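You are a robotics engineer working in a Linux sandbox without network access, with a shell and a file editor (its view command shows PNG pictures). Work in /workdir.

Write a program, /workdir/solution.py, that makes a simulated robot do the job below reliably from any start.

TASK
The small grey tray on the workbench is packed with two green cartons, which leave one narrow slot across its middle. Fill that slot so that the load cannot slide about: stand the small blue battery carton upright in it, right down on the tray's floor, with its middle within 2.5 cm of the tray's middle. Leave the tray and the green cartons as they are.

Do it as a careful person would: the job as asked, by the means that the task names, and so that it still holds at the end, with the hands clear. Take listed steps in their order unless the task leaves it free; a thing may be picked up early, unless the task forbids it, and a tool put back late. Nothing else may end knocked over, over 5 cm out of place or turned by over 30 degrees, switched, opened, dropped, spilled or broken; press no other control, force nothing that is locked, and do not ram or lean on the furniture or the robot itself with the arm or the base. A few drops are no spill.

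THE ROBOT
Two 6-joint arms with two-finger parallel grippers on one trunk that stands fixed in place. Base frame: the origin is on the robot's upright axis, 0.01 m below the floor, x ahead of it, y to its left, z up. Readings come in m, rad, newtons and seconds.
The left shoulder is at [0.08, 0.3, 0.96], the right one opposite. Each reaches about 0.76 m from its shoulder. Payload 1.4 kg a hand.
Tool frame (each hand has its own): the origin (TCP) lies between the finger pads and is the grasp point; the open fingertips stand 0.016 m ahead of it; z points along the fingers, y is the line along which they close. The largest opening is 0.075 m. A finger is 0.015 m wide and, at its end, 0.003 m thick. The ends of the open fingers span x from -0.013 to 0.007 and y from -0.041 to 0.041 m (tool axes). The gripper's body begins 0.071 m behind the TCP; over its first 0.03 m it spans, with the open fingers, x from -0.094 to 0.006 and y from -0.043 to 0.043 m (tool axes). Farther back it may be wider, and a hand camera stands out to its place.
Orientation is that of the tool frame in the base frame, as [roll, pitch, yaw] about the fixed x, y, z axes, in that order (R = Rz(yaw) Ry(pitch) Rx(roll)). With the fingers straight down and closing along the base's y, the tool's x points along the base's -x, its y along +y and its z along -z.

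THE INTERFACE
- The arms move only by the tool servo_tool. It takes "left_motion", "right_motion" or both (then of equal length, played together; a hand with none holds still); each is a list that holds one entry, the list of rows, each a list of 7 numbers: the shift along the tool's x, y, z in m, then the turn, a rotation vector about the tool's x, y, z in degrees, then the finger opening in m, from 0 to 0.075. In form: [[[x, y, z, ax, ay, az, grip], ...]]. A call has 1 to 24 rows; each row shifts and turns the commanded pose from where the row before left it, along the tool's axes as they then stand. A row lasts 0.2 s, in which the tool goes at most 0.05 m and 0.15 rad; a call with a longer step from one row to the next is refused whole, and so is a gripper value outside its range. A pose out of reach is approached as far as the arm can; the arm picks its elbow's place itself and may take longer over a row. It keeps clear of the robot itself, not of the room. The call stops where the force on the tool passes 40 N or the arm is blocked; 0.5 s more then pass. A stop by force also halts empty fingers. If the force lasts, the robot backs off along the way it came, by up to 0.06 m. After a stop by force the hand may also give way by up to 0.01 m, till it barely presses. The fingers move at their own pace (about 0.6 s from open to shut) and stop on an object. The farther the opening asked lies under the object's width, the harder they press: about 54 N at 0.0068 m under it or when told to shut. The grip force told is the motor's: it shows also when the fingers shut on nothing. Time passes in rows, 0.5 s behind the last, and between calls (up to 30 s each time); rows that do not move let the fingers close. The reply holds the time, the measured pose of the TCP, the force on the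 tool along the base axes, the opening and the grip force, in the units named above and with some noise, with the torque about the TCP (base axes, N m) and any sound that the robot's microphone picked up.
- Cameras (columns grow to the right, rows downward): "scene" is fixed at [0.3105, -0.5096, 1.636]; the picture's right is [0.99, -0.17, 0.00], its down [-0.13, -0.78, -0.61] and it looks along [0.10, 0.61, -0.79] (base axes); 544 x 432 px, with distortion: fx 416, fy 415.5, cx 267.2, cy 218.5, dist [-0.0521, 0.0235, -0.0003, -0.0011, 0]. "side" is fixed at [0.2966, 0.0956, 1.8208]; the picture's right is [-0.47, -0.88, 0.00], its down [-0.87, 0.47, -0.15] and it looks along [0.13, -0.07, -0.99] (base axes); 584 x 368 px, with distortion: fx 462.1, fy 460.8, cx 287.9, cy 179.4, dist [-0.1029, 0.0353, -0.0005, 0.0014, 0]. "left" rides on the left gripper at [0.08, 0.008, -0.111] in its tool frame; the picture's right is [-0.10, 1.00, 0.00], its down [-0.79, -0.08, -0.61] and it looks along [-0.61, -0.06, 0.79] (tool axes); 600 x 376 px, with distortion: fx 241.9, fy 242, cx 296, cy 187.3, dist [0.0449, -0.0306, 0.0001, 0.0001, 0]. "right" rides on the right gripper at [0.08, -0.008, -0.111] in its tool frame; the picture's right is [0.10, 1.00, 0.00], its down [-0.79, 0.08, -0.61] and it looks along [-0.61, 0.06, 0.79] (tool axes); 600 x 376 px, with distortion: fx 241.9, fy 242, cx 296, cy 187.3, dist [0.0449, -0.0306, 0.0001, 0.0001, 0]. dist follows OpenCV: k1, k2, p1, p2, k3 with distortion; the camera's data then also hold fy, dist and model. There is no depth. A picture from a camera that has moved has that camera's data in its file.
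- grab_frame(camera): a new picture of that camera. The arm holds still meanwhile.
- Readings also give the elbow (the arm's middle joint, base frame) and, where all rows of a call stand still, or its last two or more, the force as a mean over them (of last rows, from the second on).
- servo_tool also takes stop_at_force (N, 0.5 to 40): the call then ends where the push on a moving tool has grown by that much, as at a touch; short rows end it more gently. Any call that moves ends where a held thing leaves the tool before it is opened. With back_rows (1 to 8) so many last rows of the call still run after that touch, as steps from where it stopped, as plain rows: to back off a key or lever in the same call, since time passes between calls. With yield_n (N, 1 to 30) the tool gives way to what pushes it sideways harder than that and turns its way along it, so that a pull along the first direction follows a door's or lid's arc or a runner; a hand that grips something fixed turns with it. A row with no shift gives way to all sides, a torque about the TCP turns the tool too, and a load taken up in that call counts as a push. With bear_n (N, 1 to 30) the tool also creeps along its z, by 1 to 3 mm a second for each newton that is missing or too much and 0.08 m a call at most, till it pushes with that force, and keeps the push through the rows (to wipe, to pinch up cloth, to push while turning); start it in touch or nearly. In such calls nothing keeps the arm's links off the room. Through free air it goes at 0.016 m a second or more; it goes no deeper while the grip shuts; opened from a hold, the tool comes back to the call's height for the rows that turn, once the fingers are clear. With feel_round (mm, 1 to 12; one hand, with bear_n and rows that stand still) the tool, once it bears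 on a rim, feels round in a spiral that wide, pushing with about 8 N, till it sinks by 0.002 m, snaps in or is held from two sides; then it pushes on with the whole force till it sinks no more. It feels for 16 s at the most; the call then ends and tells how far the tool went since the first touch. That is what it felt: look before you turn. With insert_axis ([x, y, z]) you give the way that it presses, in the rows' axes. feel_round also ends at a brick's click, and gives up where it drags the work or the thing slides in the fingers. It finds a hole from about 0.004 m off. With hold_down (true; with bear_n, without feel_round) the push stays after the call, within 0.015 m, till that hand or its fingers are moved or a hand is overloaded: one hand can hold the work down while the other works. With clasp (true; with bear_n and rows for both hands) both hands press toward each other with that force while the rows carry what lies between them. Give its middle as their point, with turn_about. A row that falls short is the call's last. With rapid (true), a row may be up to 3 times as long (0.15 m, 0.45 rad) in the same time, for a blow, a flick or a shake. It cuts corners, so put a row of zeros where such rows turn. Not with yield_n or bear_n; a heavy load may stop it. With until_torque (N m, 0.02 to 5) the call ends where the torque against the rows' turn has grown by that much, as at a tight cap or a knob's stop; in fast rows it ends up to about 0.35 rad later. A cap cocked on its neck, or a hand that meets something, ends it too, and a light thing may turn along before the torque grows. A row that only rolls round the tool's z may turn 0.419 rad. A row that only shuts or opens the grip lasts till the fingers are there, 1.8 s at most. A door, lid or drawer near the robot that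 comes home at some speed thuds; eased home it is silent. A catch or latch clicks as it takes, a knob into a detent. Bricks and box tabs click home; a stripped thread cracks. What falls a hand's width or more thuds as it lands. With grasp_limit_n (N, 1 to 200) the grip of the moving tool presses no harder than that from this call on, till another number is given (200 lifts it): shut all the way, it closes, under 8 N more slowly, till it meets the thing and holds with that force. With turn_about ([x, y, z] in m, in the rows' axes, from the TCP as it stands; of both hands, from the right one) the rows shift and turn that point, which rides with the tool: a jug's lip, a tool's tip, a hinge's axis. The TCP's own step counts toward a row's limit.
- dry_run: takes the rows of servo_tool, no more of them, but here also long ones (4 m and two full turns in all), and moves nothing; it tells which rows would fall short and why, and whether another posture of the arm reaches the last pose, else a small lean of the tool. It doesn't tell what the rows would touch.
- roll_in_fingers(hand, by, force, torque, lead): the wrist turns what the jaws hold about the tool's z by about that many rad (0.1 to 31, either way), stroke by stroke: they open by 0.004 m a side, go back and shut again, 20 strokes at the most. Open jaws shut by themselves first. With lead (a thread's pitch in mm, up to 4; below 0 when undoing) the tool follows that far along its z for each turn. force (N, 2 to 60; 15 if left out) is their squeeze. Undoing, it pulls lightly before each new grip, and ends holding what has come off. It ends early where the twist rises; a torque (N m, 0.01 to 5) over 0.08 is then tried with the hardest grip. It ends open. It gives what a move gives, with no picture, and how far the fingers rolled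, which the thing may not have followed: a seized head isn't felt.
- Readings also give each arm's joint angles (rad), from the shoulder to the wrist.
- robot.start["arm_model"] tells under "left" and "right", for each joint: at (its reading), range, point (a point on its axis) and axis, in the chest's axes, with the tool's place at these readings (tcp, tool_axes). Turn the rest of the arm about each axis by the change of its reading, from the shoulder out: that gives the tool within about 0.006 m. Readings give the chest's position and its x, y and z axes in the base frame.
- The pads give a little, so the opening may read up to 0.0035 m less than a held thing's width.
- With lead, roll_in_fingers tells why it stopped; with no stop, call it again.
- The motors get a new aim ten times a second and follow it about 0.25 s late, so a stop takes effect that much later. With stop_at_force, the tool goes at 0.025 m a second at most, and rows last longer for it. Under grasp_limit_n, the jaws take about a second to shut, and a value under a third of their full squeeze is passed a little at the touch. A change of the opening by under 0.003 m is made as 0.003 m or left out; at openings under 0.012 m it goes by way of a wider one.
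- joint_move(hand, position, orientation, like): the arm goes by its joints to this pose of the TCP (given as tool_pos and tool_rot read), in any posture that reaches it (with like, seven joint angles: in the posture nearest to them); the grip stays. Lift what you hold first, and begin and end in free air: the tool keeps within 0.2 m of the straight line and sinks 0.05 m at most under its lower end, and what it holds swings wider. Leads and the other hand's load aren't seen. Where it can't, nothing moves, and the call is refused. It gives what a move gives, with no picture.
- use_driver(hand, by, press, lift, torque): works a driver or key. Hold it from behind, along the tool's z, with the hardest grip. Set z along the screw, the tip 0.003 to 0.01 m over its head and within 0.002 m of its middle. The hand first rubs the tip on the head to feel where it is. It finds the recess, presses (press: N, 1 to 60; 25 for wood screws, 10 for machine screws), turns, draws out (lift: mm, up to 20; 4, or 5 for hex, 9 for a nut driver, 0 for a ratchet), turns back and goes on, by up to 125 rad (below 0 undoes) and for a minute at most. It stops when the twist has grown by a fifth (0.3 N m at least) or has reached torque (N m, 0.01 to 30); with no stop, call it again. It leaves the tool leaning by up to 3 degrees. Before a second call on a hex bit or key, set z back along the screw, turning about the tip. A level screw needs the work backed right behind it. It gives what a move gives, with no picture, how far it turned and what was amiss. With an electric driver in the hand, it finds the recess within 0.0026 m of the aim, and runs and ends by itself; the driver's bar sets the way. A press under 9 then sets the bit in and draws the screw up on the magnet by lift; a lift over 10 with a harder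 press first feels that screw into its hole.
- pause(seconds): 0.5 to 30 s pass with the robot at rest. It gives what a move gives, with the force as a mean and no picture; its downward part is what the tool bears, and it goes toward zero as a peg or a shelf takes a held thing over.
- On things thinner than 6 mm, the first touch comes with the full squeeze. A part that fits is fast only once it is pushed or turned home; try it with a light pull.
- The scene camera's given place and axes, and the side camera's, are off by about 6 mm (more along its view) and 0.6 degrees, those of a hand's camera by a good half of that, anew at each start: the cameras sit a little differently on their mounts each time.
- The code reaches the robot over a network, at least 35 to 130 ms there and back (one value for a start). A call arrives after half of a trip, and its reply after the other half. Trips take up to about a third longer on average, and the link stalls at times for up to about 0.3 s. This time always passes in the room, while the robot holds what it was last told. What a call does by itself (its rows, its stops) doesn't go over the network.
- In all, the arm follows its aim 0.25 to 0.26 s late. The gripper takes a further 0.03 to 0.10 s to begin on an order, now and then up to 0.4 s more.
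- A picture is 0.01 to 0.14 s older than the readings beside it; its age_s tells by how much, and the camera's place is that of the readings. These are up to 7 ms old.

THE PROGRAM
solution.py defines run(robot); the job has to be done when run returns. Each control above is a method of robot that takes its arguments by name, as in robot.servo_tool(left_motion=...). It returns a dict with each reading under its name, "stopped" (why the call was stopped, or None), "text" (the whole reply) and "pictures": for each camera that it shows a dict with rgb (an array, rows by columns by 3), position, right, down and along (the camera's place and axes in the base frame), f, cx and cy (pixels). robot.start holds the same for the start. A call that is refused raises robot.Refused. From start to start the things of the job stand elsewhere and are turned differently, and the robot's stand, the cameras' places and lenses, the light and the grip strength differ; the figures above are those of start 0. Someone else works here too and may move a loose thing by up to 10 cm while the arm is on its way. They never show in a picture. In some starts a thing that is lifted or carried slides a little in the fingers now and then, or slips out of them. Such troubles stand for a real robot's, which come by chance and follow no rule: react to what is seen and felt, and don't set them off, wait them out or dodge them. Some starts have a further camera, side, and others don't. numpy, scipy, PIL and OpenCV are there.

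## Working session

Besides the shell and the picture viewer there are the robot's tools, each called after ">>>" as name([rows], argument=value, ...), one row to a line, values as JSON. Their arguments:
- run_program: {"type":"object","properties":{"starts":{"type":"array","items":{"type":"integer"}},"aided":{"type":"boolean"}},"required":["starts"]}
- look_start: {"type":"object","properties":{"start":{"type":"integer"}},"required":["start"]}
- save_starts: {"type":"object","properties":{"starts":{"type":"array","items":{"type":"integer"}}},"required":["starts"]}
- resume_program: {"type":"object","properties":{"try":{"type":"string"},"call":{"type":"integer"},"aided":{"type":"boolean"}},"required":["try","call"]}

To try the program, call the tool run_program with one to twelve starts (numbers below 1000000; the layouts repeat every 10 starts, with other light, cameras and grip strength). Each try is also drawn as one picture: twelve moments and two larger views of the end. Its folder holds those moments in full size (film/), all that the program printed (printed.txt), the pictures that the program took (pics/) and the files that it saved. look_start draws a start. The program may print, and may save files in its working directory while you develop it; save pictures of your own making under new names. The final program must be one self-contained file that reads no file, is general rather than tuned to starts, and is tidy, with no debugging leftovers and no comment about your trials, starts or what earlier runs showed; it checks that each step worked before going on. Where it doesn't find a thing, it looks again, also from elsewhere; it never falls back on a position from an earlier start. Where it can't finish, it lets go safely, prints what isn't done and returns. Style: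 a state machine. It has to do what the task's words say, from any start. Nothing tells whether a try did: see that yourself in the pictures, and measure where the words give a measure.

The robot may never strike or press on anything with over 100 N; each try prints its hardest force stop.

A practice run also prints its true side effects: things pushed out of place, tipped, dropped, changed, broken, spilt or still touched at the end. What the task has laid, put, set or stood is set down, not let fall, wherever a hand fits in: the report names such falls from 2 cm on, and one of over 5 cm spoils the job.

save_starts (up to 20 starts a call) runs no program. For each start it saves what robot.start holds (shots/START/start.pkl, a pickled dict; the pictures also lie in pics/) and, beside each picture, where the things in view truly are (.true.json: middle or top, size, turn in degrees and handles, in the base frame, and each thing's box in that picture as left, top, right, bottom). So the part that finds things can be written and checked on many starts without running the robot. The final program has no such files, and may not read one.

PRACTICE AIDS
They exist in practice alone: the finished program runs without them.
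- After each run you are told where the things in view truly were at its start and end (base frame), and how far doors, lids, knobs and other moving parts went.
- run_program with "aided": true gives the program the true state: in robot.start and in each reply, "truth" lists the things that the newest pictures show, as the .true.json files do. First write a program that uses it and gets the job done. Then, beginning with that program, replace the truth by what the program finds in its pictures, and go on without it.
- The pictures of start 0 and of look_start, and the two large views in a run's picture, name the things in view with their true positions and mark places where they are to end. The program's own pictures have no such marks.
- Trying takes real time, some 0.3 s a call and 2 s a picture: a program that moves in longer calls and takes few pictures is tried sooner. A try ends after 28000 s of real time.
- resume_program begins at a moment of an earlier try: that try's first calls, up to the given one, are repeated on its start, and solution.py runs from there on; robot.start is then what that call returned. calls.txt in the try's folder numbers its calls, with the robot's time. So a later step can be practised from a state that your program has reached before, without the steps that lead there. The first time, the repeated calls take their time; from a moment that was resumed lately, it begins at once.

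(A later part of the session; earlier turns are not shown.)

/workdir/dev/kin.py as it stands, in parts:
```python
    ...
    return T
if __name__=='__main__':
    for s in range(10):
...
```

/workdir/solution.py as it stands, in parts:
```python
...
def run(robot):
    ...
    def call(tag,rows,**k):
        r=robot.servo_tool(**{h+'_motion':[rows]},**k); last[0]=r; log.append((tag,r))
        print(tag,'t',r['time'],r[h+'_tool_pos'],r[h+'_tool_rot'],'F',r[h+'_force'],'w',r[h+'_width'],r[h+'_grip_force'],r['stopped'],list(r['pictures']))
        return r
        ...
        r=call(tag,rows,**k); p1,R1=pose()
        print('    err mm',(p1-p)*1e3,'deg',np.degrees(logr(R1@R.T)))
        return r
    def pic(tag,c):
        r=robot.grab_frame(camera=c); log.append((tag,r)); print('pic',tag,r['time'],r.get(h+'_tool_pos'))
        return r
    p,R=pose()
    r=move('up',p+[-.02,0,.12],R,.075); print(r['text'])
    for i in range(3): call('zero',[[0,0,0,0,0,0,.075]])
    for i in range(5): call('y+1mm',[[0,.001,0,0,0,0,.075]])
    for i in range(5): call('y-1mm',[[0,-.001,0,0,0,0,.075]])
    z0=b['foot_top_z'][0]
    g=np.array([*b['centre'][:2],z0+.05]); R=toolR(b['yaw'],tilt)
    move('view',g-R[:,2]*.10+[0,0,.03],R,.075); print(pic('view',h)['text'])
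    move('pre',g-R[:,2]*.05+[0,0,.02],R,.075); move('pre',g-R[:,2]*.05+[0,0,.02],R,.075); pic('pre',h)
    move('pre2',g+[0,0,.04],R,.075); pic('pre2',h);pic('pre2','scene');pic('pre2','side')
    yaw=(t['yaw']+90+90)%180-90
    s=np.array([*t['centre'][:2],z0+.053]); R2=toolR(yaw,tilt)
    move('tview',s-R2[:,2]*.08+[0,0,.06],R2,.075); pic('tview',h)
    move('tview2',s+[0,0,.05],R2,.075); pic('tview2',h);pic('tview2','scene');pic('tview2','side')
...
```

>>> run_program(starts=[0,1,9], aided=true)

```text
start 0: the program crashed; ended at 14 s after 16 calls; force stops 0; side effects: none; picture: runs/002_start0/film.png
truly, at the start (base frame, m): battery carton middle [0.543, 0.086, 0.897], turned 5.0 degrees; used ball tray top [0.521, 0.195, 0.873], turned 29.0 degrees; soap carton middle [0.482, 0.173, 0.888], turned 119.0 degrees; used ball tray middle [0.521, 0.195, 0.89], turned 29.0 degrees; soap carton middle [0.56, 0.216, 0.888], turned 119.0 degrees; green pulse sensor middle [0.72, 0.314, 0.877], turned -76.0 degrees; blue pulse sensor middle [0.715, 0.368, 0.877], turned -74.0 degrees; yellow pulse sensor middle [0.725, 0.259, 0.877], turned -73.0 degrees; red pulse sensor middle [0.71, 0.423, 0.877], turned -86.0 degrees; cable stirrup handle middle [0.849, 0.356, 0.885], turned -85.0 degrees; one kilo vinyl dumbbell middle [0.77, 0.097, 0.896], turned -77.0 degrees; orange hand gripper handle middle [0.785, 0.498, 0.881], turned to -0.0 degrees (shut 0.0, open 24.0); red table tennis bat middle [0.841, -0.336, 0.88], turned -5.0 degrees
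truly, at the end (base frame, m): battery carton middle [0.543, 0.086, 0.897], turned 5.0 degrees; used ball tray top [0.521, 0.195, 0.873], turned 29.0 degrees; soap carton middle [0.482, 0.173, 0.888], turned 119.0 degrees; used ball tray middle [0.521, 0.195, 0.89], turned 29.0 degrees; soap carton middle [0.56, 0.216, 0.888], turned 119.0 degrees; one kilo vinyl dumbbell middle [0.77, 0.097, 0.896], turned -77.0 degrees; yellow pulse sensor middle [0.725, 0.259, 0.877], turned -73.0 degrees; green tape roll middle [0.773, -0.045, 0.889], turned -85.0 degrees; green pulse sensor middle [0.72, 0.314, 0.877], turned -76.0 degrees; blue pulse sensor middle [0.715, 0.368, 0.877], turned -74.0 degrees; red table tennis bat middle [0.841, -0.336, 0.88], turned -5.0 degrees
truly, parts that move: orange hand gripper handle turns from 0 (shut) to 24 (open) degrees: -0 at the start, -0 to -0 on the way, -0 at the end
.5, 0.3]
right_moment: [-0.02, 0.0, -0.02]
right_width: 0.0749
right_grip_force: 0.1
right_joint angles: [-0.005, 0.466, 0.0, 1.63, 1.042, 1.564, -0.003]
right_elbow: [0.1989, -0.3011, 1.1958]
left joints allow a turn about the tool's z of: [2.094, -2.094]
chest position: [-0.0001, -0.0002, 0.9602]
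chest axes: [[1.0, 0.0, 0.0], [0.0, 1.0, 0.0], [0.0, 0.0, 1.0]]
zero t 2.3 [0.373, 0.3, 1.0038] [3.133, -0.031, 3.133] F [-0.1, 0.3, -1.0] w 0.0749 0.0 None []
zero t 3.1 [0.373, 0.3, 1.0038] [3.133, -0.031, 3.133] F [-0.7, 0.0, -2.1] w 0.0749 0.0 None []
zero t 3.8 [0.373, 0.3, 1.0038] [3.133, -0.031, 3.133] F [0.4, -0.1, -1.7] w 0.0749 0.0 None []
y+1mm t 4.6 [0.373, 0.3002, 1.0048] [3.133, -0.031, 3.135] F [-0.3, -1.0, -1.7] w 0.0749 0.1 None []
y+1mm t 5.3 [0.3734, 0.3011, 1.0049] [3.133, -0.031, 3.135] F [-0.3, -0.5, -1.2] w 0.0749 0.0 None []
y+1mm t 6.1 [0.3732, 0.3018, 1.0048] [3.133, -0.03, 3.135] F [-0.3, -0.4, -1.8] w 0.0749 0.0 None []
y+1mm t 6.8 [0.373, 0.3028, 1.0049] [3.133, -0.03, 3.135] F [-0.2, -0.2, -1.4] w 0.0749 0.1 None []
y+1mm t 7.6 [0.3733, 0.3033, 1.0048] [3.133, -0.03, 3.135] F [-1.4, -0.7, -1.5] w 0.0749 0.0 None []
y-1mm t 8.3 [0.3733, 0.3032, 1.0048] [3.133, -0.03, 3.135] F [-0.1, -1.1, -1.8] w 0.0749 0.0 None []
y-1mm t 9.1 [0.3741, 0.3029, 1.0056] [3.133, -0.026, 3.133] F [-1.5, -0.1, -2.2] w 0.0749 0.1 None []
y-1mm t 9.8 [0.3739, 0.3023, 1.0058] [3.133, -0.026, 3.131] F [0.7, 0.5, -1.4] w 0.0749 0.1 None []
y-1mm t 10.6 [0.3739, 0.302, 1.0058] [3.133, -0.026, 3.131] F [0.6, -0.2, -0.8] w 0.0749 0.1 None []
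y-1mm t 11.4 [0.374, 0.3014, 1.0056] [3.133, -0.026, 3.133] F [0.6, 1.3, -0.8] w 0.0749 0.0 None []
view t 13.7 [0.478, 0.0822, 1.034] [3.14, 0.666, -3.059] F [-8.2, 5.8, -5.3] w 0.0749 0.0 None []
    err mm [-3.6681  1.5658  5.1989] deg [ 0.0851 -0.1523 -0.2115]
Traceback (most recent call last):
  File "solution.py", line 37, in run
    move('view',g-R[:,2]*.10+[0,0,.03],R,.075); print(pic('view',h)['text'])
                                                      ~~~^^^^^^^^^^
  File "solution.py", line 28, in pic
    r=robot.grab_frame(camera=c); log.append((tag,r)); print('pic',tag,r['time'],r.get(h+'_tool_pos'))
                                                                       ~^^^^^^^^
KeyError: 'time'

start 1: the program crashed; ended at 14 s after 16 calls; force stops 0; side effects: none; picture: runs/002_start1/film.png
truly, at the start (base frame, m): battery carton middle [0.529, -0.105, 0.897], turned 3.0 degrees; used ball tray top [0.498, 0.067, 0.873], turned -22.0 degrees; soap carton middle [0.457, 0.084, 0.887], turned 68.0 degrees; used ball tray middle [0.498, 0.067, 0.889], turned -22.0 degrees; soap carton middle [0.539, 0.05, 0.887], turned 68.0 degrees; blue pulse sensor middle [0.696, 0.307, 0.876], turned -76.0 degrees; red pulse sensor middle [0.693, 0.362, 0.876], turned -88.0 degrees; green pulse sensor middle [0.699, 0.252, 0.876], turned -78.0 degrees; yellow pulse sensor middle [0.702, 0.197, 0.876], turned -75.0 degrees; red table tennis bat middle [0.797, -0.401, 0.88], turned -7.0 degrees; green tape roll middle [0.808, -0.152, 0.888], turned -87.0 degrees
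truly, at the end (base frame, m): battery carton middle [0.529, -0.105, 0.897], turned 3.0 degrees; used ball tray top [0.498, 0.067, 0.873], turned -22.0 degrees; soap carton middle [0.539, 0.05, 0.887], turned 68.0 degrees; used ball tray middle [0.498, 0.067, 0.889], turned -22.0 degrees; soap carton middle [0.457, 0.084, 0.887], turned 68.0 degrees; one kilo vinyl dumbbell middle [0.742, 0.034, 0.896], turned -79.0 degrees; green tape roll middle [0.808, -0.152, 0.888], turned -87.0 degrees; blue pulse sensor middle [0.696, 0.307, 0.876], turned -76.0 degrees; red pulse sensor middle [0.693, 0.362, 0.876], turned -88.0 degrees; green pulse sensor middle [0.699, 0.252, 0.876], turned -78.0 degrees; yellow pulse sensor middle [0.702, 0.197, 0.876], turned -75.0 degrees
-0.03, -0.03]
right_width: 0.0751
right_grip_force: 0.0
right_joint angles: [-0.007, 0.365, 0.0, 1.312, 1.48, 1.578, -0.005]
right_elbow: [0.1739, -0.301, 1.2068]
right joints allow a turn about the tool's z of: [2.094, -2.094]
chest position: [-0.0001, -0.0002, 0.96]
chest axes: [[1.0, 0.0, 0.0], [0.0, 1.0, 0.0], [0.0, 0.0, 1.0]]
zero t 2.3 [0.3765, -0.3037, 1.0009] [-3.135, -0.014, 3.14] F [-0.7, -0.1, -1.9] w 0.0751 0.0 None []
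zero t 3.1 [0.3765, -0.3037, 1.0009] [-3.135, -0.014, 3.14] F [-0.5, -0.3, -1.4] w 0.0751 0.0 None []
zero t 3.8 [0.3765, -0.3037, 1.0009] [-3.135, -0.014, 3.14] F [-0.1, 0.5, -2.0] w 0.0751 0.1 None []
y+1mm t 4.6 [0.3766, -0.3032, 1.0009] [-3.135, -0.014, 3.14] F [-0.1, -0.3, -2.0] w 0.0751 0.1 None []
y+1mm t 5.3 [0.3773, -0.3028, 1.0013] [-3.135, -0.012, -3.141] F [-0.6, -0.7, -2.5] w 0.0751 0.0 None []
y+1mm t 6.1 [0.3772, -0.3019, 1.0013] [-3.135, -0.01, -3.141] F [0.5, -0.6, -0.1] w 0.0751 0.0 None []
y+1mm t 6.8 [0.3775, -0.301, 1.0019] [-3.134, -0.009, 3.141] F [4.8, -2.2, 0.7] w 0.0751 0.0 None []
y+1mm t 7.6 [0.3776, -0.3001, 1.0016] [-3.134, -0.009, 3.141] F [5.9, -0.5, 1.8] w 0.0751 0.0 None []
y-1mm t 8.3 [0.3776, -0.3001, 1.0016] [-3.134, -0.009, 3.141] F [3.0, -0.2, 0.2] w 0.0751 0.0 None []
y-1mm t 9.1 [0.3778, -0.3005, 1.0015] [-3.134, -0.009, 3.14] F [2.4, -0.3, 0.7] w 0.0751 0.0 None []
y-1mm t 9.8 [0.3777, -0.3014, 1.0015] [-3.135, -0.009, 3.138] F [2.6, 0.2, 0.1] w 0.0751 0.0 None []
y-1mm t 10.6 [0.3777, -0.3017, 1.0015] [-3.135, -0.009, 3.138] F [2.1, 0.9, -0.6] w 0.0751 0.1 None []
y-1mm t 11.3 [0.3777, -0.3018, 1.0016] [-3.135, -0.009, 3.138] F [1.3, 1.3, 0.3] w 0.0751 0.1 None []
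view t 13.5 [0.4537, -0.1108, 1.0198] [3.14, 0.839, -3.08] F [4.5, 2.5, 3.4] w 0.0751 0.1 None []
    err mm [-1.0874 -1.9107  3.8869] deg [ 0.065  -0.0676  0.5969]
Traceback (most recent call last):
  File "solution.py", line 37, in run
    move('view',g-R[:,2]*.10+[0,0,.03],R,.075); print(pic('view',h)['text'])
                                                      ~~~^^^^^^^^^^
  File "solution.py", line 28, in pic
    r=robot.grab_frame(camera=c); log.append((tag,r)); print('pic',tag,r['time'],r.get(h+'_tool_pos'))
                                                                       ~^^^^^^^^
KeyError: 'time'

start 9: the program crashed; ended at 14 s after 16 calls; force stops 0; side effects: none; picture: runs/002_start9/film.png
truly, at the start (base frame, m): battery carton middle [0.595, -0.1, 0.883], turned 1.0 degrees; used ball tray top [0.555, 0.075, 0.859], turned 165.0 degrees; soap carton middle [0.512, 0.086, 0.874], turned -105.0 degrees; used ball tray middle [0.555, 0.075, 0.876], turned 165.0 degrees; soap carton middle [0.598, 0.063, 0.874], turned -105.0 degrees; blue pulse sensor middle [0.746, 0.299, 0.863], turned -78.0 degrees; red pulse sensor middle [0.745, 0.354, 0.863], turned -90.0 degrees; green pulse sensor middle [0.747, 0.244, 0.863], turned -80.0 degrees; yellow pulse sensor middle [0.748, 0.189, 0.863], turned -77.0 degrees; red table tennis bat middle [0.82, -0.412, 0.866], turned -9.0 degrees; cable stirrup handle middle [0.879, 0.277, 0.871], turned -89.0 degrees; orange hand gripper handle middle [0.825, 0.424, 0.867], turned to -0.0 degrees (shut 0.0, open 24.0)
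truly, at the end (base frame, m): battery carton middle [0.595, -0.1, 0.883], turned 1.0 degrees; used ball tray top [0.555, 0.075, 0.859], turned 165.0 degrees; used ball tray middle [0.555, 0.075, 0.876], turned 165.0 degrees; soap carton middle [0.598, 0.063, 0.874], turned -105.0 degrees; soap carton middle [0.512, 0.086, 0.874], turned -105.0 degrees; one kilo vinyl dumbbell middle [0.781, 0.025, 0.882], turned -81.0 degrees; blue pulse sensor middle [0.746, 0.299, 0.863], turned -78.0 degrees; green tape roll middle [0.832, -0.164, 0.875], turned -89.0 degrees; red pulse sensor middle [0.745, 0.354, 0.863], turned -90.0 degrees; green pulse sensor middle [0.747, 0.244, 0.863], turned -80.0 degrees; yellow pulse sensor middle [0.748, 0.189, 0.863], turned -77.0 degrees; red table tennis bat middle [0.82, -0.412, 0.866], turned -9.0 degrees; cable stirrup handle middle [0.879, 0.277, 0.871], turned -89.0 degrees; orange hand gripper handle middle [0.825, 0.424, 0.867], turned to -0.0 degrees (shut 0.0, open 24.0)
truly, parts that move: orange hand gripper handle turns from 0 (shut) to 24 (open) degrees: -0 at the start, -0 to -0 on the way, -0 at the end
.03, -0.04, -0.01]
right_width: 0.075
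right_grip_force: 0.0
right_joint angles: [0.007, 0.365, 0.0, 1.323, 1.47, 1.578, -0.005]
right_elbow: [0.1741, -0.299, 1.207]
right joints allow a turn about the tool's z of: [2.094, -2.094]
chest position: [0.0001, -0.0, 0.9599]
chest axes: [[1.0, 0.0, 0.0], [0.0, 1.0, 0.0], [0.0, 0.0, 1.0]]
zero t 2.3 [0.3768, -0.299, 0.9984] [-3.135, -0.014, -3.129] F [-0.3, -0.4, -1.4] w 0.075 0.2 None []
zero t 3.1 [0.3768, -0.299, 0.9984] [-3.135, -0.014, -3.129] F [-0.2, -0.2, -1.2] w 0.075 0.0 None []
zero t 3.9 [0.3768, -0.299, 0.9984] [-3.135, -0.014, -3.129] F [-0.6, 0.0, -2.5] w 0.075 0.1 None []
y+1mm t 4.6 [0.3768, -0.2985, 0.9988] [-3.134, -0.016, -3.128] F [0.3, -0.2, -1.5] w 0.075 0.0 None []
y+1mm t 5.4 [0.3766, -0.2982, 0.9989] [-3.134, -0.016, -3.126] F [0.2, -0.6, -3.1] w 0.075 0.0 None []
y+1mm t 6.2 [0.3767, -0.2976, 0.9993] [-3.134, -0.014, -3.128] F [-0.8, -1.1, -2.0] w 0.075 0.1 None []
y+1mm t 6.9 [0.3768, -0.2973, 0.9993] [-3.134, -0.014, -3.128] F [-0.5, -0.1, -2.1] w 0.075 0.1 None []
y+1mm t 7.9 [0.3772, -0.2958, 1.0] [-3.134, -0.012, -3.128] F [2.7, -0.8, -1.1] w 0.075 0.1 None []
y-1mm t 8.6 [0.3773, -0.2958, 0.9999] [-3.134, -0.012, -3.128] F [0.0, -0.2, -1.3] w 0.075 0.0 None []
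y-1mm t 9.4 [0.3772, -0.2961, 0.9999] [-3.135, -0.012, -3.129] F [-3.0, 0.3, -2.1] w 0.075 0.0 None []
y-1mm t 10.2 [0.3776, -0.2969, 1.0] [-3.135, -0.012, -3.131] F [0.4, 0.7, -1.1] w 0.075 0.2 None []
y-1mm t 10.9 [0.3776, -0.2969, 1.0] [-3.135, -0.012, -3.131] F [0.7, -0.1, 0.6] w 0.075 0.1 None []
y-1mm t 11.7 [0.3776, -0.2974, 1.0] [-3.135, -0.012, -3.131] F [0.3, 0.4, -0.9] w 0.075 0.0 None []
view t 14.2 [0.5098, -0.1033, 1.0012] [3.128, 1.033, -3.134] F [-2.6, -2.7, 1.5] w 0.075 0.0 None []
    err mm [-0.4081 -1.82   12.2081] deg [ 0.4207 -1.1813  0.0998]
Traceback (most recent call last):
  File "solution.py", line 37, in run
    move('view',g-R[:,2]*.10+[0,0,.03],R,.075); print(pic('view',h)['text'])
                                                      ~~~^^^^^^^^^^
  File "solution.py", line 28, in pic
    r=robot.grab_frame(camera=c); log.append((tag,r)); print('pic',tag,r['time'],r.get(h+'_tool_pos'))
                                                                       ~^^^^^^^^
KeyError: 'time'
```

```bash
cd /workdir; python3 - <<'E'
s=open('solution.py').read()
s=s.replace("print('pic',tag,r['time'],r.get(h+'_tool_pos'))","print('pic',tag,list(r))")
s=s.replace("""    for i in range(3): call('zero',[[0,0,0,0,0,0,.075]])
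    for i in range(5): call('y+1mm',[[0,.001,0,0,0,0,.075]])
    for i in range(5): call('y-1mm',[[0,-.001,0,0,0,0,.075]])
""","")
s+="    print(' '*1500)\n"
open('solution.py','w').write(s)
E
```

```text
(no output)
```

>>> run_program(starts=[0,1,9], aided=true)

```text
start 0: the program ran to its end; ended at 35 s after 34 calls; force stops 0; side effects: none; picture: runs/003_start0/film.png
truly, at the start (base frame, m): battery carton middle [0.543, 0.086, 0.897], turned 5.0 degrees; used ball tray top [0.521, 0.195, 0.873], turned 29.0 degrees; soap carton middle [0.482, 0.173, 0.888], turned 119.0 degrees; used ball tray middle [0.521, 0.195, 0.89], turned 29.0 degrees; soap carton middle [0.56, 0.216, 0.888], turned 119.0 degrees; green pulse sensor middle [0.72, 0.314, 0.877], turned -76.0 degrees; blue pulse sensor middle [0.715, 0.368, 0.877], turned -74.0 degrees; yellow pulse sensor middle [0.725, 0.259, 0.877], turned -73.0 degrees; red pulse sensor middle [0.71, 0.423, 0.877], turned -86.0 degrees; cable stirrup handle middle [0.849, 0.356, 0.885], turned -85.0 degrees; one kilo vinyl dumbbell middle [0.77, 0.097, 0.896], turned -77.0 degrees; orange hand gripper handle middle [0.785, 0.498, 0.881], turned to -0.0 degrees (shut 0.0, open 24.0); red table tennis bat middle [0.841, -0.336, 0.88], turned -5.0 degrees
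truly, at the end (base frame, m): battery carton middle [0.545, 0.082, 0.897], turned 3.0 degrees; used ball tray top [0.521, 0.195, 0.873], turned 29.0 degrees; soap carton middle [0.482, 0.173, 0.888], turned 119.0 degrees; used ball tray middle [0.521, 0.195, 0.89], turned 29.0 degrees; soap carton middle [0.56, 0.216, 0.888], turned 119.0 degrees; one kilo vinyl dumbbell middle [0.77, 0.097, 0.896], turned -77.0 degrees; yellow pulse sensor middle [0.725, 0.259, 0.877], turned -73.0 degrees; green tape roll middle [0.773, -0.045, 0.889], turned -85.0 degrees; green pulse sensor middle [0.72, 0.314, 0.877], turned -76.0 degrees; blue pulse sensor middle [0.715, 0.368, 0.877], turned -74.0 degrees; red pulse sensor middle [0.71, 0.423, 0.877], turned -86.0 degrees; cable stirrup handle middle [0.849, 0.356, 0.885], turned -85.0 degrees; bench scale hold key middle [0.953, -0.079, 0.938], slid to -0.0 (shut 0.0, open 0.003); red table tennis bat middle [0.841, -0.336, 0.88], turned -5.0 degrees
truly, parts that move: orange hand gripper handle turns from 0 (shut) to 24 (open) degrees: -0 at the start, -0 to -0 on the way, -0 at the end; bench scale hold key slides from 0 (shut) to 3 (open) mm: -0 at the start, -0 to -0 on the way, -0 at the end
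0986 -0.3885  0.1922]
hover t 26.2 [0.5209, 0.1949, 0.9771] [3.138, 0.663, 2.072] F [-6.1, -0.2, -1.7] w 0.0297 16.4 None []
    err mm [-0.1 -0.1  4.1] deg [ 0.0896 -0.1359 -0.1564]
pic hover ['stopped', 'text', 'taken', 'truth', 'pictures']
pic hover ['stopped', 'text', 'taken', 'truth', 'pictures']
pic hover ['stopped', 'text', 'taken', 'truth', 'pictures']
lift t 28.9 [0.5412, 0.0872, 0.977] [-3.129, 0.656, -3.056] F [-9.3, 6.6, -5.2] w 0.0297 16.2 None []
    err mm [-1.8  1.2 -3. ] deg [-0.6038  0.3632 -0.538 ]
down t 32.1 [0.546, 0.0856, 0.9208] [-3.136, 0.667, -3.053] F [0.5, 0.6, 1.2] w 0.0297 16.7 None []
    err mm [ 3.  -0.4  5.8] deg [-0.2322 -0.2376 -0.1218]
pic down ['stopped', 'text', 'taken', 'truth', 'pictures']
open t 33.2 [0.5463, 0.0854, 0.9211] [-3.138, 0.672, -3.046] F [-0.3, 1.7, 1.3] w 0.0749 0.0 None []
lift t 34.6 [0.5447, 0.0857, 0.9686] [3.133, 0.66, -3.058] F [-5.8, 4.1, -4.4] w 0.0749 0.1 None []
    err mm [  1.7  -0.3 -11.4] deg [0.3713 0.2173 0.092 ]

start 1: the program ran to its end; ended at 31 s after 34 calls; force stops 0; side effects: dirty tray was pushed out of place; picture: runs/003_start1/film.png
truly, at the start (base frame, m): battery carton middle [0.529, -0.105, 0.897], turned 3.0 degrees; used ball tray top [0.498, 0.067, 0.873], turned -22.0 degrees; soap carton middle [0.457, 0.084, 0.887], turned 68.0 degrees; used ball tray middle [0.498, 0.067, 0.889], turned -22.0 degrees; soap carton middle [0.539, 0.05, 0.887], turned 68.0 degrees; blue pulse sensor middle [0.696, 0.307, 0.876], turned -76.0 degrees; red pulse sensor middle [0.693, 0.362, 0.876], turned -88.0 degrees; green pulse sensor middle [0.699, 0.252, 0.876], turned -78.0 degrees; yellow pulse sensor middle [0.702, 0.197, 0.876], turned -75.0 degrees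; red table tennis bat middle [0.797, -0.401, 0.88], turned -7.0 degrees; green tape roll middle [0.808, -0.152, 0.888], turned -87.0 degrees
truly, at the end (base frame, m): battery carton middle [0.529, -0.093, 0.93], turned 7.0 degrees; used ball tray top [0.519, -0.047, 0.873], turned -54.0 degrees; soap carton middle [0.545, -0.082, 0.887], turned 36.0 degrees; used ball tray middle [0.519, -0.047, 0.889], turned -54.0 degrees; soap carton middle [0.494, -0.011, 0.887], turned 36.0 degrees; one kilo vinyl dumbbell middle [0.742, 0.034, 0.896], turned -79.0 degrees; green tape roll middle [0.808, -0.152, 0.888], turned -87.0 degrees; yellow pulse sensor middle [0.702, 0.197, 0.876], turned -75.0 degrees; blue pulse sensor middle [0.696, 0.307, 0.876], turned -76.0 degrees; red pulse sensor middle [0.693, 0.362, 0.876], turned -88.0 degrees; bench scale hold key middle [0.918, -0.148, 0.938], slid to -0.0 (shut 0.0, open 0.003); green pulse sensor middle [0.699, 0.252, 0.876], turned -78.0 degrees; red table tennis bat middle [0.797, -0.401, 0.88], turned -7.0 degrees; bench scale tare key middle [0.94, -0.147, 0.968], slid to -0.0 (shut 0.0, open 0.003)
truly, parts that move: bench scale hold key slides from 0 (shut) to 3 (open) mm: -0 at the start, -0 to -0 on the way, -0 at the end; bench scale tare key slides from 0 (shut) to 3 (open) mm: -0 at the start, -0 to -0 on the way, -0 at the end
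0.1092 -0.3111  0.1365]
pic hover ['stopped', 'text', 'taken', 'truth', 'pictures']
pic hover ['stopped', 'text', 'taken', 'truth', 'pictures']
pic hover ['stopped', 'text', 'taken', 'truth', 'pictures']
lift t 27.5 [0.5298, -0.0946, 0.9646] [3.122, 0.817, -3.07] F [7.3, 3.1, -0.2] w 0.0299 15.7 None []
    err mm [  0.8  10.4 -14.4] deg [0.6847 1.2341 1.9283]
down t 28.5 [0.5279, -0.0929, 0.9624] [3.115, 0.815, -3.07] F [3.0, 1.7, -0.8] w 0.0299 16.1 stopped in row 2 (right hand): the force on the tool changed by as much as was asked; the commanded pose now lies on the row's line, as far along as the tool got []
    err mm [-1.1 12.1 48.4] deg [0.9497 1.3654 2.2225]
pic down ['stopped', 'text', 'taken', 'truth', 'pictures']
open t 29.7 [0.5278, -0.0937, 0.9621] [3.121, 0.813, -3.07] F [-2.4, -0.8, -1.9] w 0.0751 0.1 None []
lift t 30.6 [0.5296, -0.1037, 0.9711] [-3.138, 0.823, -3.082] F [-0.5, -0.3, -3.0] w 0.0751 0.1 None []
    err mm [ 0.6  1.3 -7.9] deg [-0.186   0.8365  0.2624]

start 9: the program ran to its end; ended at 36 s after 34 calls; force stops 0; side effects: none; picture: runs/003_start9/film.png
truly, at the start (base frame, m): battery carton middle [0.595, -0.1, 0.883], turned 1.0 degrees; used ball tray top [0.555, 0.075, 0.859], turned 165.0 degrees; soap carton middle [0.512, 0.086, 0.874], turned -105.0 degrees; used ball tray middle [0.555, 0.075, 0.876], turned 165.0 degrees; soap carton middle [0.598, 0.063, 0.874], turned -105.0 degrees; blue pulse sensor middle [0.746, 0.299, 0.863], turned -78.0 degrees; red pulse sensor middle [0.745, 0.354, 0.863], turned -90.0 degrees; green pulse sensor middle [0.747, 0.244, 0.863], turned -80.0 degrees; yellow pulse sensor middle [0.748, 0.189, 0.863], turned -77.0 degrees; red table tennis bat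 middle [0.82, -0.412, 0.866], turned -9.0 degrees; cable stirrup handle middle [0.879, 0.277, 0.871], turned -89.0 degrees; orange hand gripper handle middle [0.825, 0.424, 0.867], turned to -0.0 degrees (shut 0.0, open 24.0)
truly, at the end (base frame, m): battery carton middle [0.641, -0.049, 0.883], turned -8.0 degrees; used ball tray top [0.555, 0.075, 0.859], turned 165.0 degrees; soap carton middle [0.598, 0.063, 0.874], turned -105.0 degrees; used ball tray middle [0.555, 0.075, 0.876], turned 165.0 degrees; soap carton middle [0.512, 0.086, 0.874], turned -105.0 degrees; one kilo vinyl dumbbell middle [0.781, 0.025, 0.882], turned -81.0 degrees; green tape roll middle [0.832, -0.164, 0.875], turned -89.0 degrees; yellow pulse sensor middle [0.748, 0.189, 0.863], turned -77.0 degrees; blue pulse sensor middle [0.746, 0.299, 0.863], turned -78.0 degrees; red pulse sensor middle [0.745, 0.354, 0.863], turned -90.0 degrees; green pulse sensor middle [0.747, 0.244, 0.863], turned -80.0 degrees; bench scale hold key middle [0.951, -0.164, 0.924], slid to -0.0 (shut 0.0, open 0.003); red table tennis bat middle [0.82, -0.412, 0.866], turned -9.0 degrees; bench scale tare key middle [0.973, -0.163, 0.954], slid to -0.0 (shut 0.0, open 0.003); cable stirrup handle middle [0.879, 0.277, 0.871], turned -89.0 degrees; orange hand gripper handle middle [0.825, 0.424, 0.867], turned to -0.0 degrees (shut 0.0, open 24.0)
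truly, parts that move: orange hand gripper handle turns from 0 (shut) to 24 (open) degrees: -0 at the start, -0 to -0 on the way, -0 at the end; bench scale hold key slides from 0 (shut) to 3 (open) mm: -0 at the start, -0 to -0 on the way, -0 at the end; bench scale tare key slides from 0 (shut) to 3 (open) mm: -0 at the start, -0 to -0 on the way, -0 at the end
 -1.3647 -0.6186]
hover t 27.7 [0.5541, 0.0753, 0.9608] [-3.133, 1.014, -1.824] F [-11.4, -6.0, -2.5] w 0.0 0.0 None []
    err mm [-0.9  0.3  1.8] deg [ 0.0283 -0.2769  0.0748]
pic hover ['stopped', 'text', 'taken', 'truth', 'pictures']
pic hover ['stopped', 'text', 'taken', 'truth', 'pictures']
pic hover ['stopped', 'text', 'taken', 'truth', 'pictures']
lift t 30.7 [0.5929, -0.0933, 0.9523] [-3.133, 0.984, -3.093] F [-6.8, -4.1, -3.1] w 0.0 0.1 None []
    err mm [ -2.1   6.7 -13.7] deg [-0.3202  1.6113  1.3702]
down t 33.5 [0.5987, -0.0998, 0.9153] [3.124, 1.033, -3.141] F [-0.2, 0.4, 2.7] w 0.0 0.1 None []
    err mm [ 3.7  0.2 14.3] deg [ 0.536  -1.1817 -0.1057]
pic down ['stopped', 'text', 'taken', 'truth', 'pictures']
open t 34.8 [0.5991, -0.1004, 0.9148] [3.124, 1.038, 3.136] F [-1.4, -2.0, 1.3] w 0.0745 0.1 None []
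lift t 35.9 [0.5942, -0.1018, 0.9489] [-3.119, 0.988, -3.108] F [3.1, 0.8, -2.0] w 0.0745 0.1 None []
    err mm [ -0.8  -1.8 -17.1] deg [-0.7345  1.3734 -0.1647]
```

```bash
cd /workdir; ls runs/003_start1 runs/003_start1/pics | head -60; grep -v -E '^(left|right|chest|pic )' runs/003_start1/printed.txt | cut -c1-200; cat > dev/mont.py <<'E'
import sys,cv2,numpy as np,glob
def mont(fs,out,cols=3,sc=1):
    ims=[]
    for f in fs:
        im=cv2.imread(f) if isinstance(f,str) else f
        im=cv2.resize(im,None,fx=sc,fy=sc,interpolation=cv2.INTER_CUBIC if sc>1 else cv2.INTER_AREA)
        if isinstance(f,str): cv2.putText(im,f.split('/')[-3][-8:]+' '+f.split('/')[-1],(3,14),0,.5,(0,255,255),1)
        ims.append(im)
    H=max(i.shape[0] for i in ims);W=max(i.shape[1] for i in ims)
    rows=(len(ims)+cols-1)//cols
    c=np.zeros((rows*H,cols*W,3),np.uint8)
    for k,i in enumerate(ims): c[k//cols*H:k//cols*H+i.shape[0],k%cols*W:k%cols*W+i.shape[1]]=i
    cv2.imwrite(out,c)
if __name__=='__main__': mont(sys.argv[4:],sys.argv[1],int(sys.argv[2]),float(sys.argv[3]))
E
python3 dev/mont.py /tmp/a.png 3 1 runs/003_start0/pics/*left.png;python3 dev/mont.py /tmp/b.png 3 1 runs/003_start1/pics/*right.png;python3 dev/mont.py /tmp/c.png 3 1 runs/003_start9/pics/*right.png
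```

```text
runs/003_start1:
calls.txt
film
film.png
log.pkl
pics
printed.txt
solution.py

runs/003_start1/pics:
000_left.json
000_left.png
000_right.json
000_right.png
000_scene.json
000_scene.png
000_side.json
000_side.png
003_right.json
003_right.png
007_right.json
007_right.png
009_right.json
009_right.png
010_scene.json
010_scene.png
011_side.json
011_side.png
013_right.json
013_right.png
015_right.json
015_right.png
016_scene.json
016_scene.png
017_side.json
017_side.png
020_right.json
020_right.png
023_right.json
023_right.png
024_scene.json
024_scene.png
026_right.json
026_right.png
030_right.json
030_right.png
031_scene.json
031_scene.png
032_side.json
032_side.png
035_right.json
035_right.png
up t 1.6 [0.3765, -0.3037, 1.0009] [-3.135, -0.014, 3.14] F [-1.0, 0.2, -1.9] w 0.0751 0.0 None []
    err mm [-0.6 -0.6 -3.4] deg [0.0013 0.8021 0.    ]
time: 1.6
view t 3.7 [0.4565, -0.1086, 1.0209] [-3.14, 0.85, -3.084] F [3.4, 1.5, 3.5] w 0.0751 0.0 None []
    err mm [1.7126 0.2893 4.9869] deg [-0.022  -0.7037  0.2316]
taken
pre t 4.9 [0.4903, -0.1063, 0.9757] [-3.14, 0.845, -3.098] F [-3.1, -0.8, 0.0] w 0.0751 0.1 None []
    err mm [-1.5937  0.6447  3.2435] deg [-0.0408 -0.4174 -0.5704]
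pre t 5.7 [0.492, -0.1061, 0.9732] [3.138, 0.841, -3.091] F [-2.7, -1.4, 0.5] w 0.0751 0.1 None []
    err mm [0.1063 0.8447 0.7435] deg [ 0.1469 -0.1784  0.0519]
pre2 t 6.7 [0.5246, -0.1072, 0.9538] [-3.135, 0.825, -3.084] F [-6.8, -2.5, -0.9] w 0.0751 0.0 None []
    err mm [-4.4 -2.2 -5.2] deg [-0.2943  0.7159  0.0207]
tview t 9.4 [0.479, 0.0102, 1.0381] [-3.124, 0.85, -1.95] F [-5.7, -4.3, -3.8] w 0.0751 0.1 None []
    err mm [ 3.271  -1.6774  2.5696] deg [ 0.4015 -0.8829 -0.48  ]
tview2 t 10.6 [0.4934, 0.0673, 0.9736] [3.124, 0.832, -1.951] F [-8.4, -6.4, -3.7] w 0.0751 0.1 None []
    err mm [-4.6  0.3  1.6] deg [-0.0538  0.7508  0.9631]
pre2 t 13.3 [0.5323, -0.1005, 0.9629] [-3.138, 0.843, -3.075] F [6.4, 5.3, -0.6] w 0.0751 0.1 None []
    err mm [ 3.3  4.5 -6.1] deg [-0.1192 -0.308   0.6621]
g t 14.9 [0.5274, -0.1063, 0.9281] [3.136, 0.845, -3.103] F [-2.0, -1.0, 1.4] w 0.0751 0.0 None []
    err mm [-1.6 -1.3  9.1] deg [ 0.2322 -0.4048 -0.5499]
close t 19.1 [0.5275, -0.1061, 0.9258] [3.135, 0.843, -3.107] F [1.7, 2.7, 2.9] w 0.0299 16.6 None []
time: 19.1
lift t 21.1 [0.5268, -0.1066, 0.9616] [-3.117, 0.798, -3.072] F [5.7, 2.9, -0.3] w 0.0299 16.0 None []
    err mm [ -2.2  -1.6 -17.4] deg [-1.1005  2.2149 -0.041 ]
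hover t 23.8 [0.5011, 0.0636, 0.9925] [-3.112, 0.851, -1.949] F [-7.1, -5.3, -3.3] w 0.0299 16.2 None []
    err mm [ 3.1 -3.4 10.5] deg [ 0.2854 -1.3275 -0.937 ]
hover t 24.7 [0.4979, 0.0668, 0.9784] [-3.133, 0.838, -1.946] F [-4.0, -3.1, 0.0] w 0.0299 16.4 None []
    err mm [-0.1 -0.2  6.4] deg [-0.1092 -0.3111  0.1365]
lift t 27.5 [0.5298, -0.0946, 0.9646] [3.122, 0.817, -3.07] F [7.3, 3.1, -0.2] w 0.0299 15.7 None []
    err mm [  0.8  10.4 -14.4] deg [0.6847 1.2341 1.9283]
down t 28.5 [0.5279, -0.0929, 0.9624] [3.115, 0.815, -3.07] F [3.0, 1.7, -0.8] w 0.0299 16.1 stopped in row 2 (right hand): the force on the tool changed by as much as was asked; the commanded pose no
    err mm [-1.1 12.1 48.4] deg [0.9497 1.3654 2.2225]
open t 29.7 [0.5278, -0.0937, 0.9621] [3.121, 0.813, -3.07] F [-2.4, -0.8, -1.9] w 0.0751 0.1 None []
lift t 30.6 [0.5296, -0.1037, 0.9711] [-3.138, 0.823, -3.082] F [-0.5, -0.3, -3.0] w 0.0751 0.1 None []
    err mm [ 0.6  1.3 -7.9] deg [-0.186   0.8365  0.2624]
                                                                                                                                                                                                        
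```

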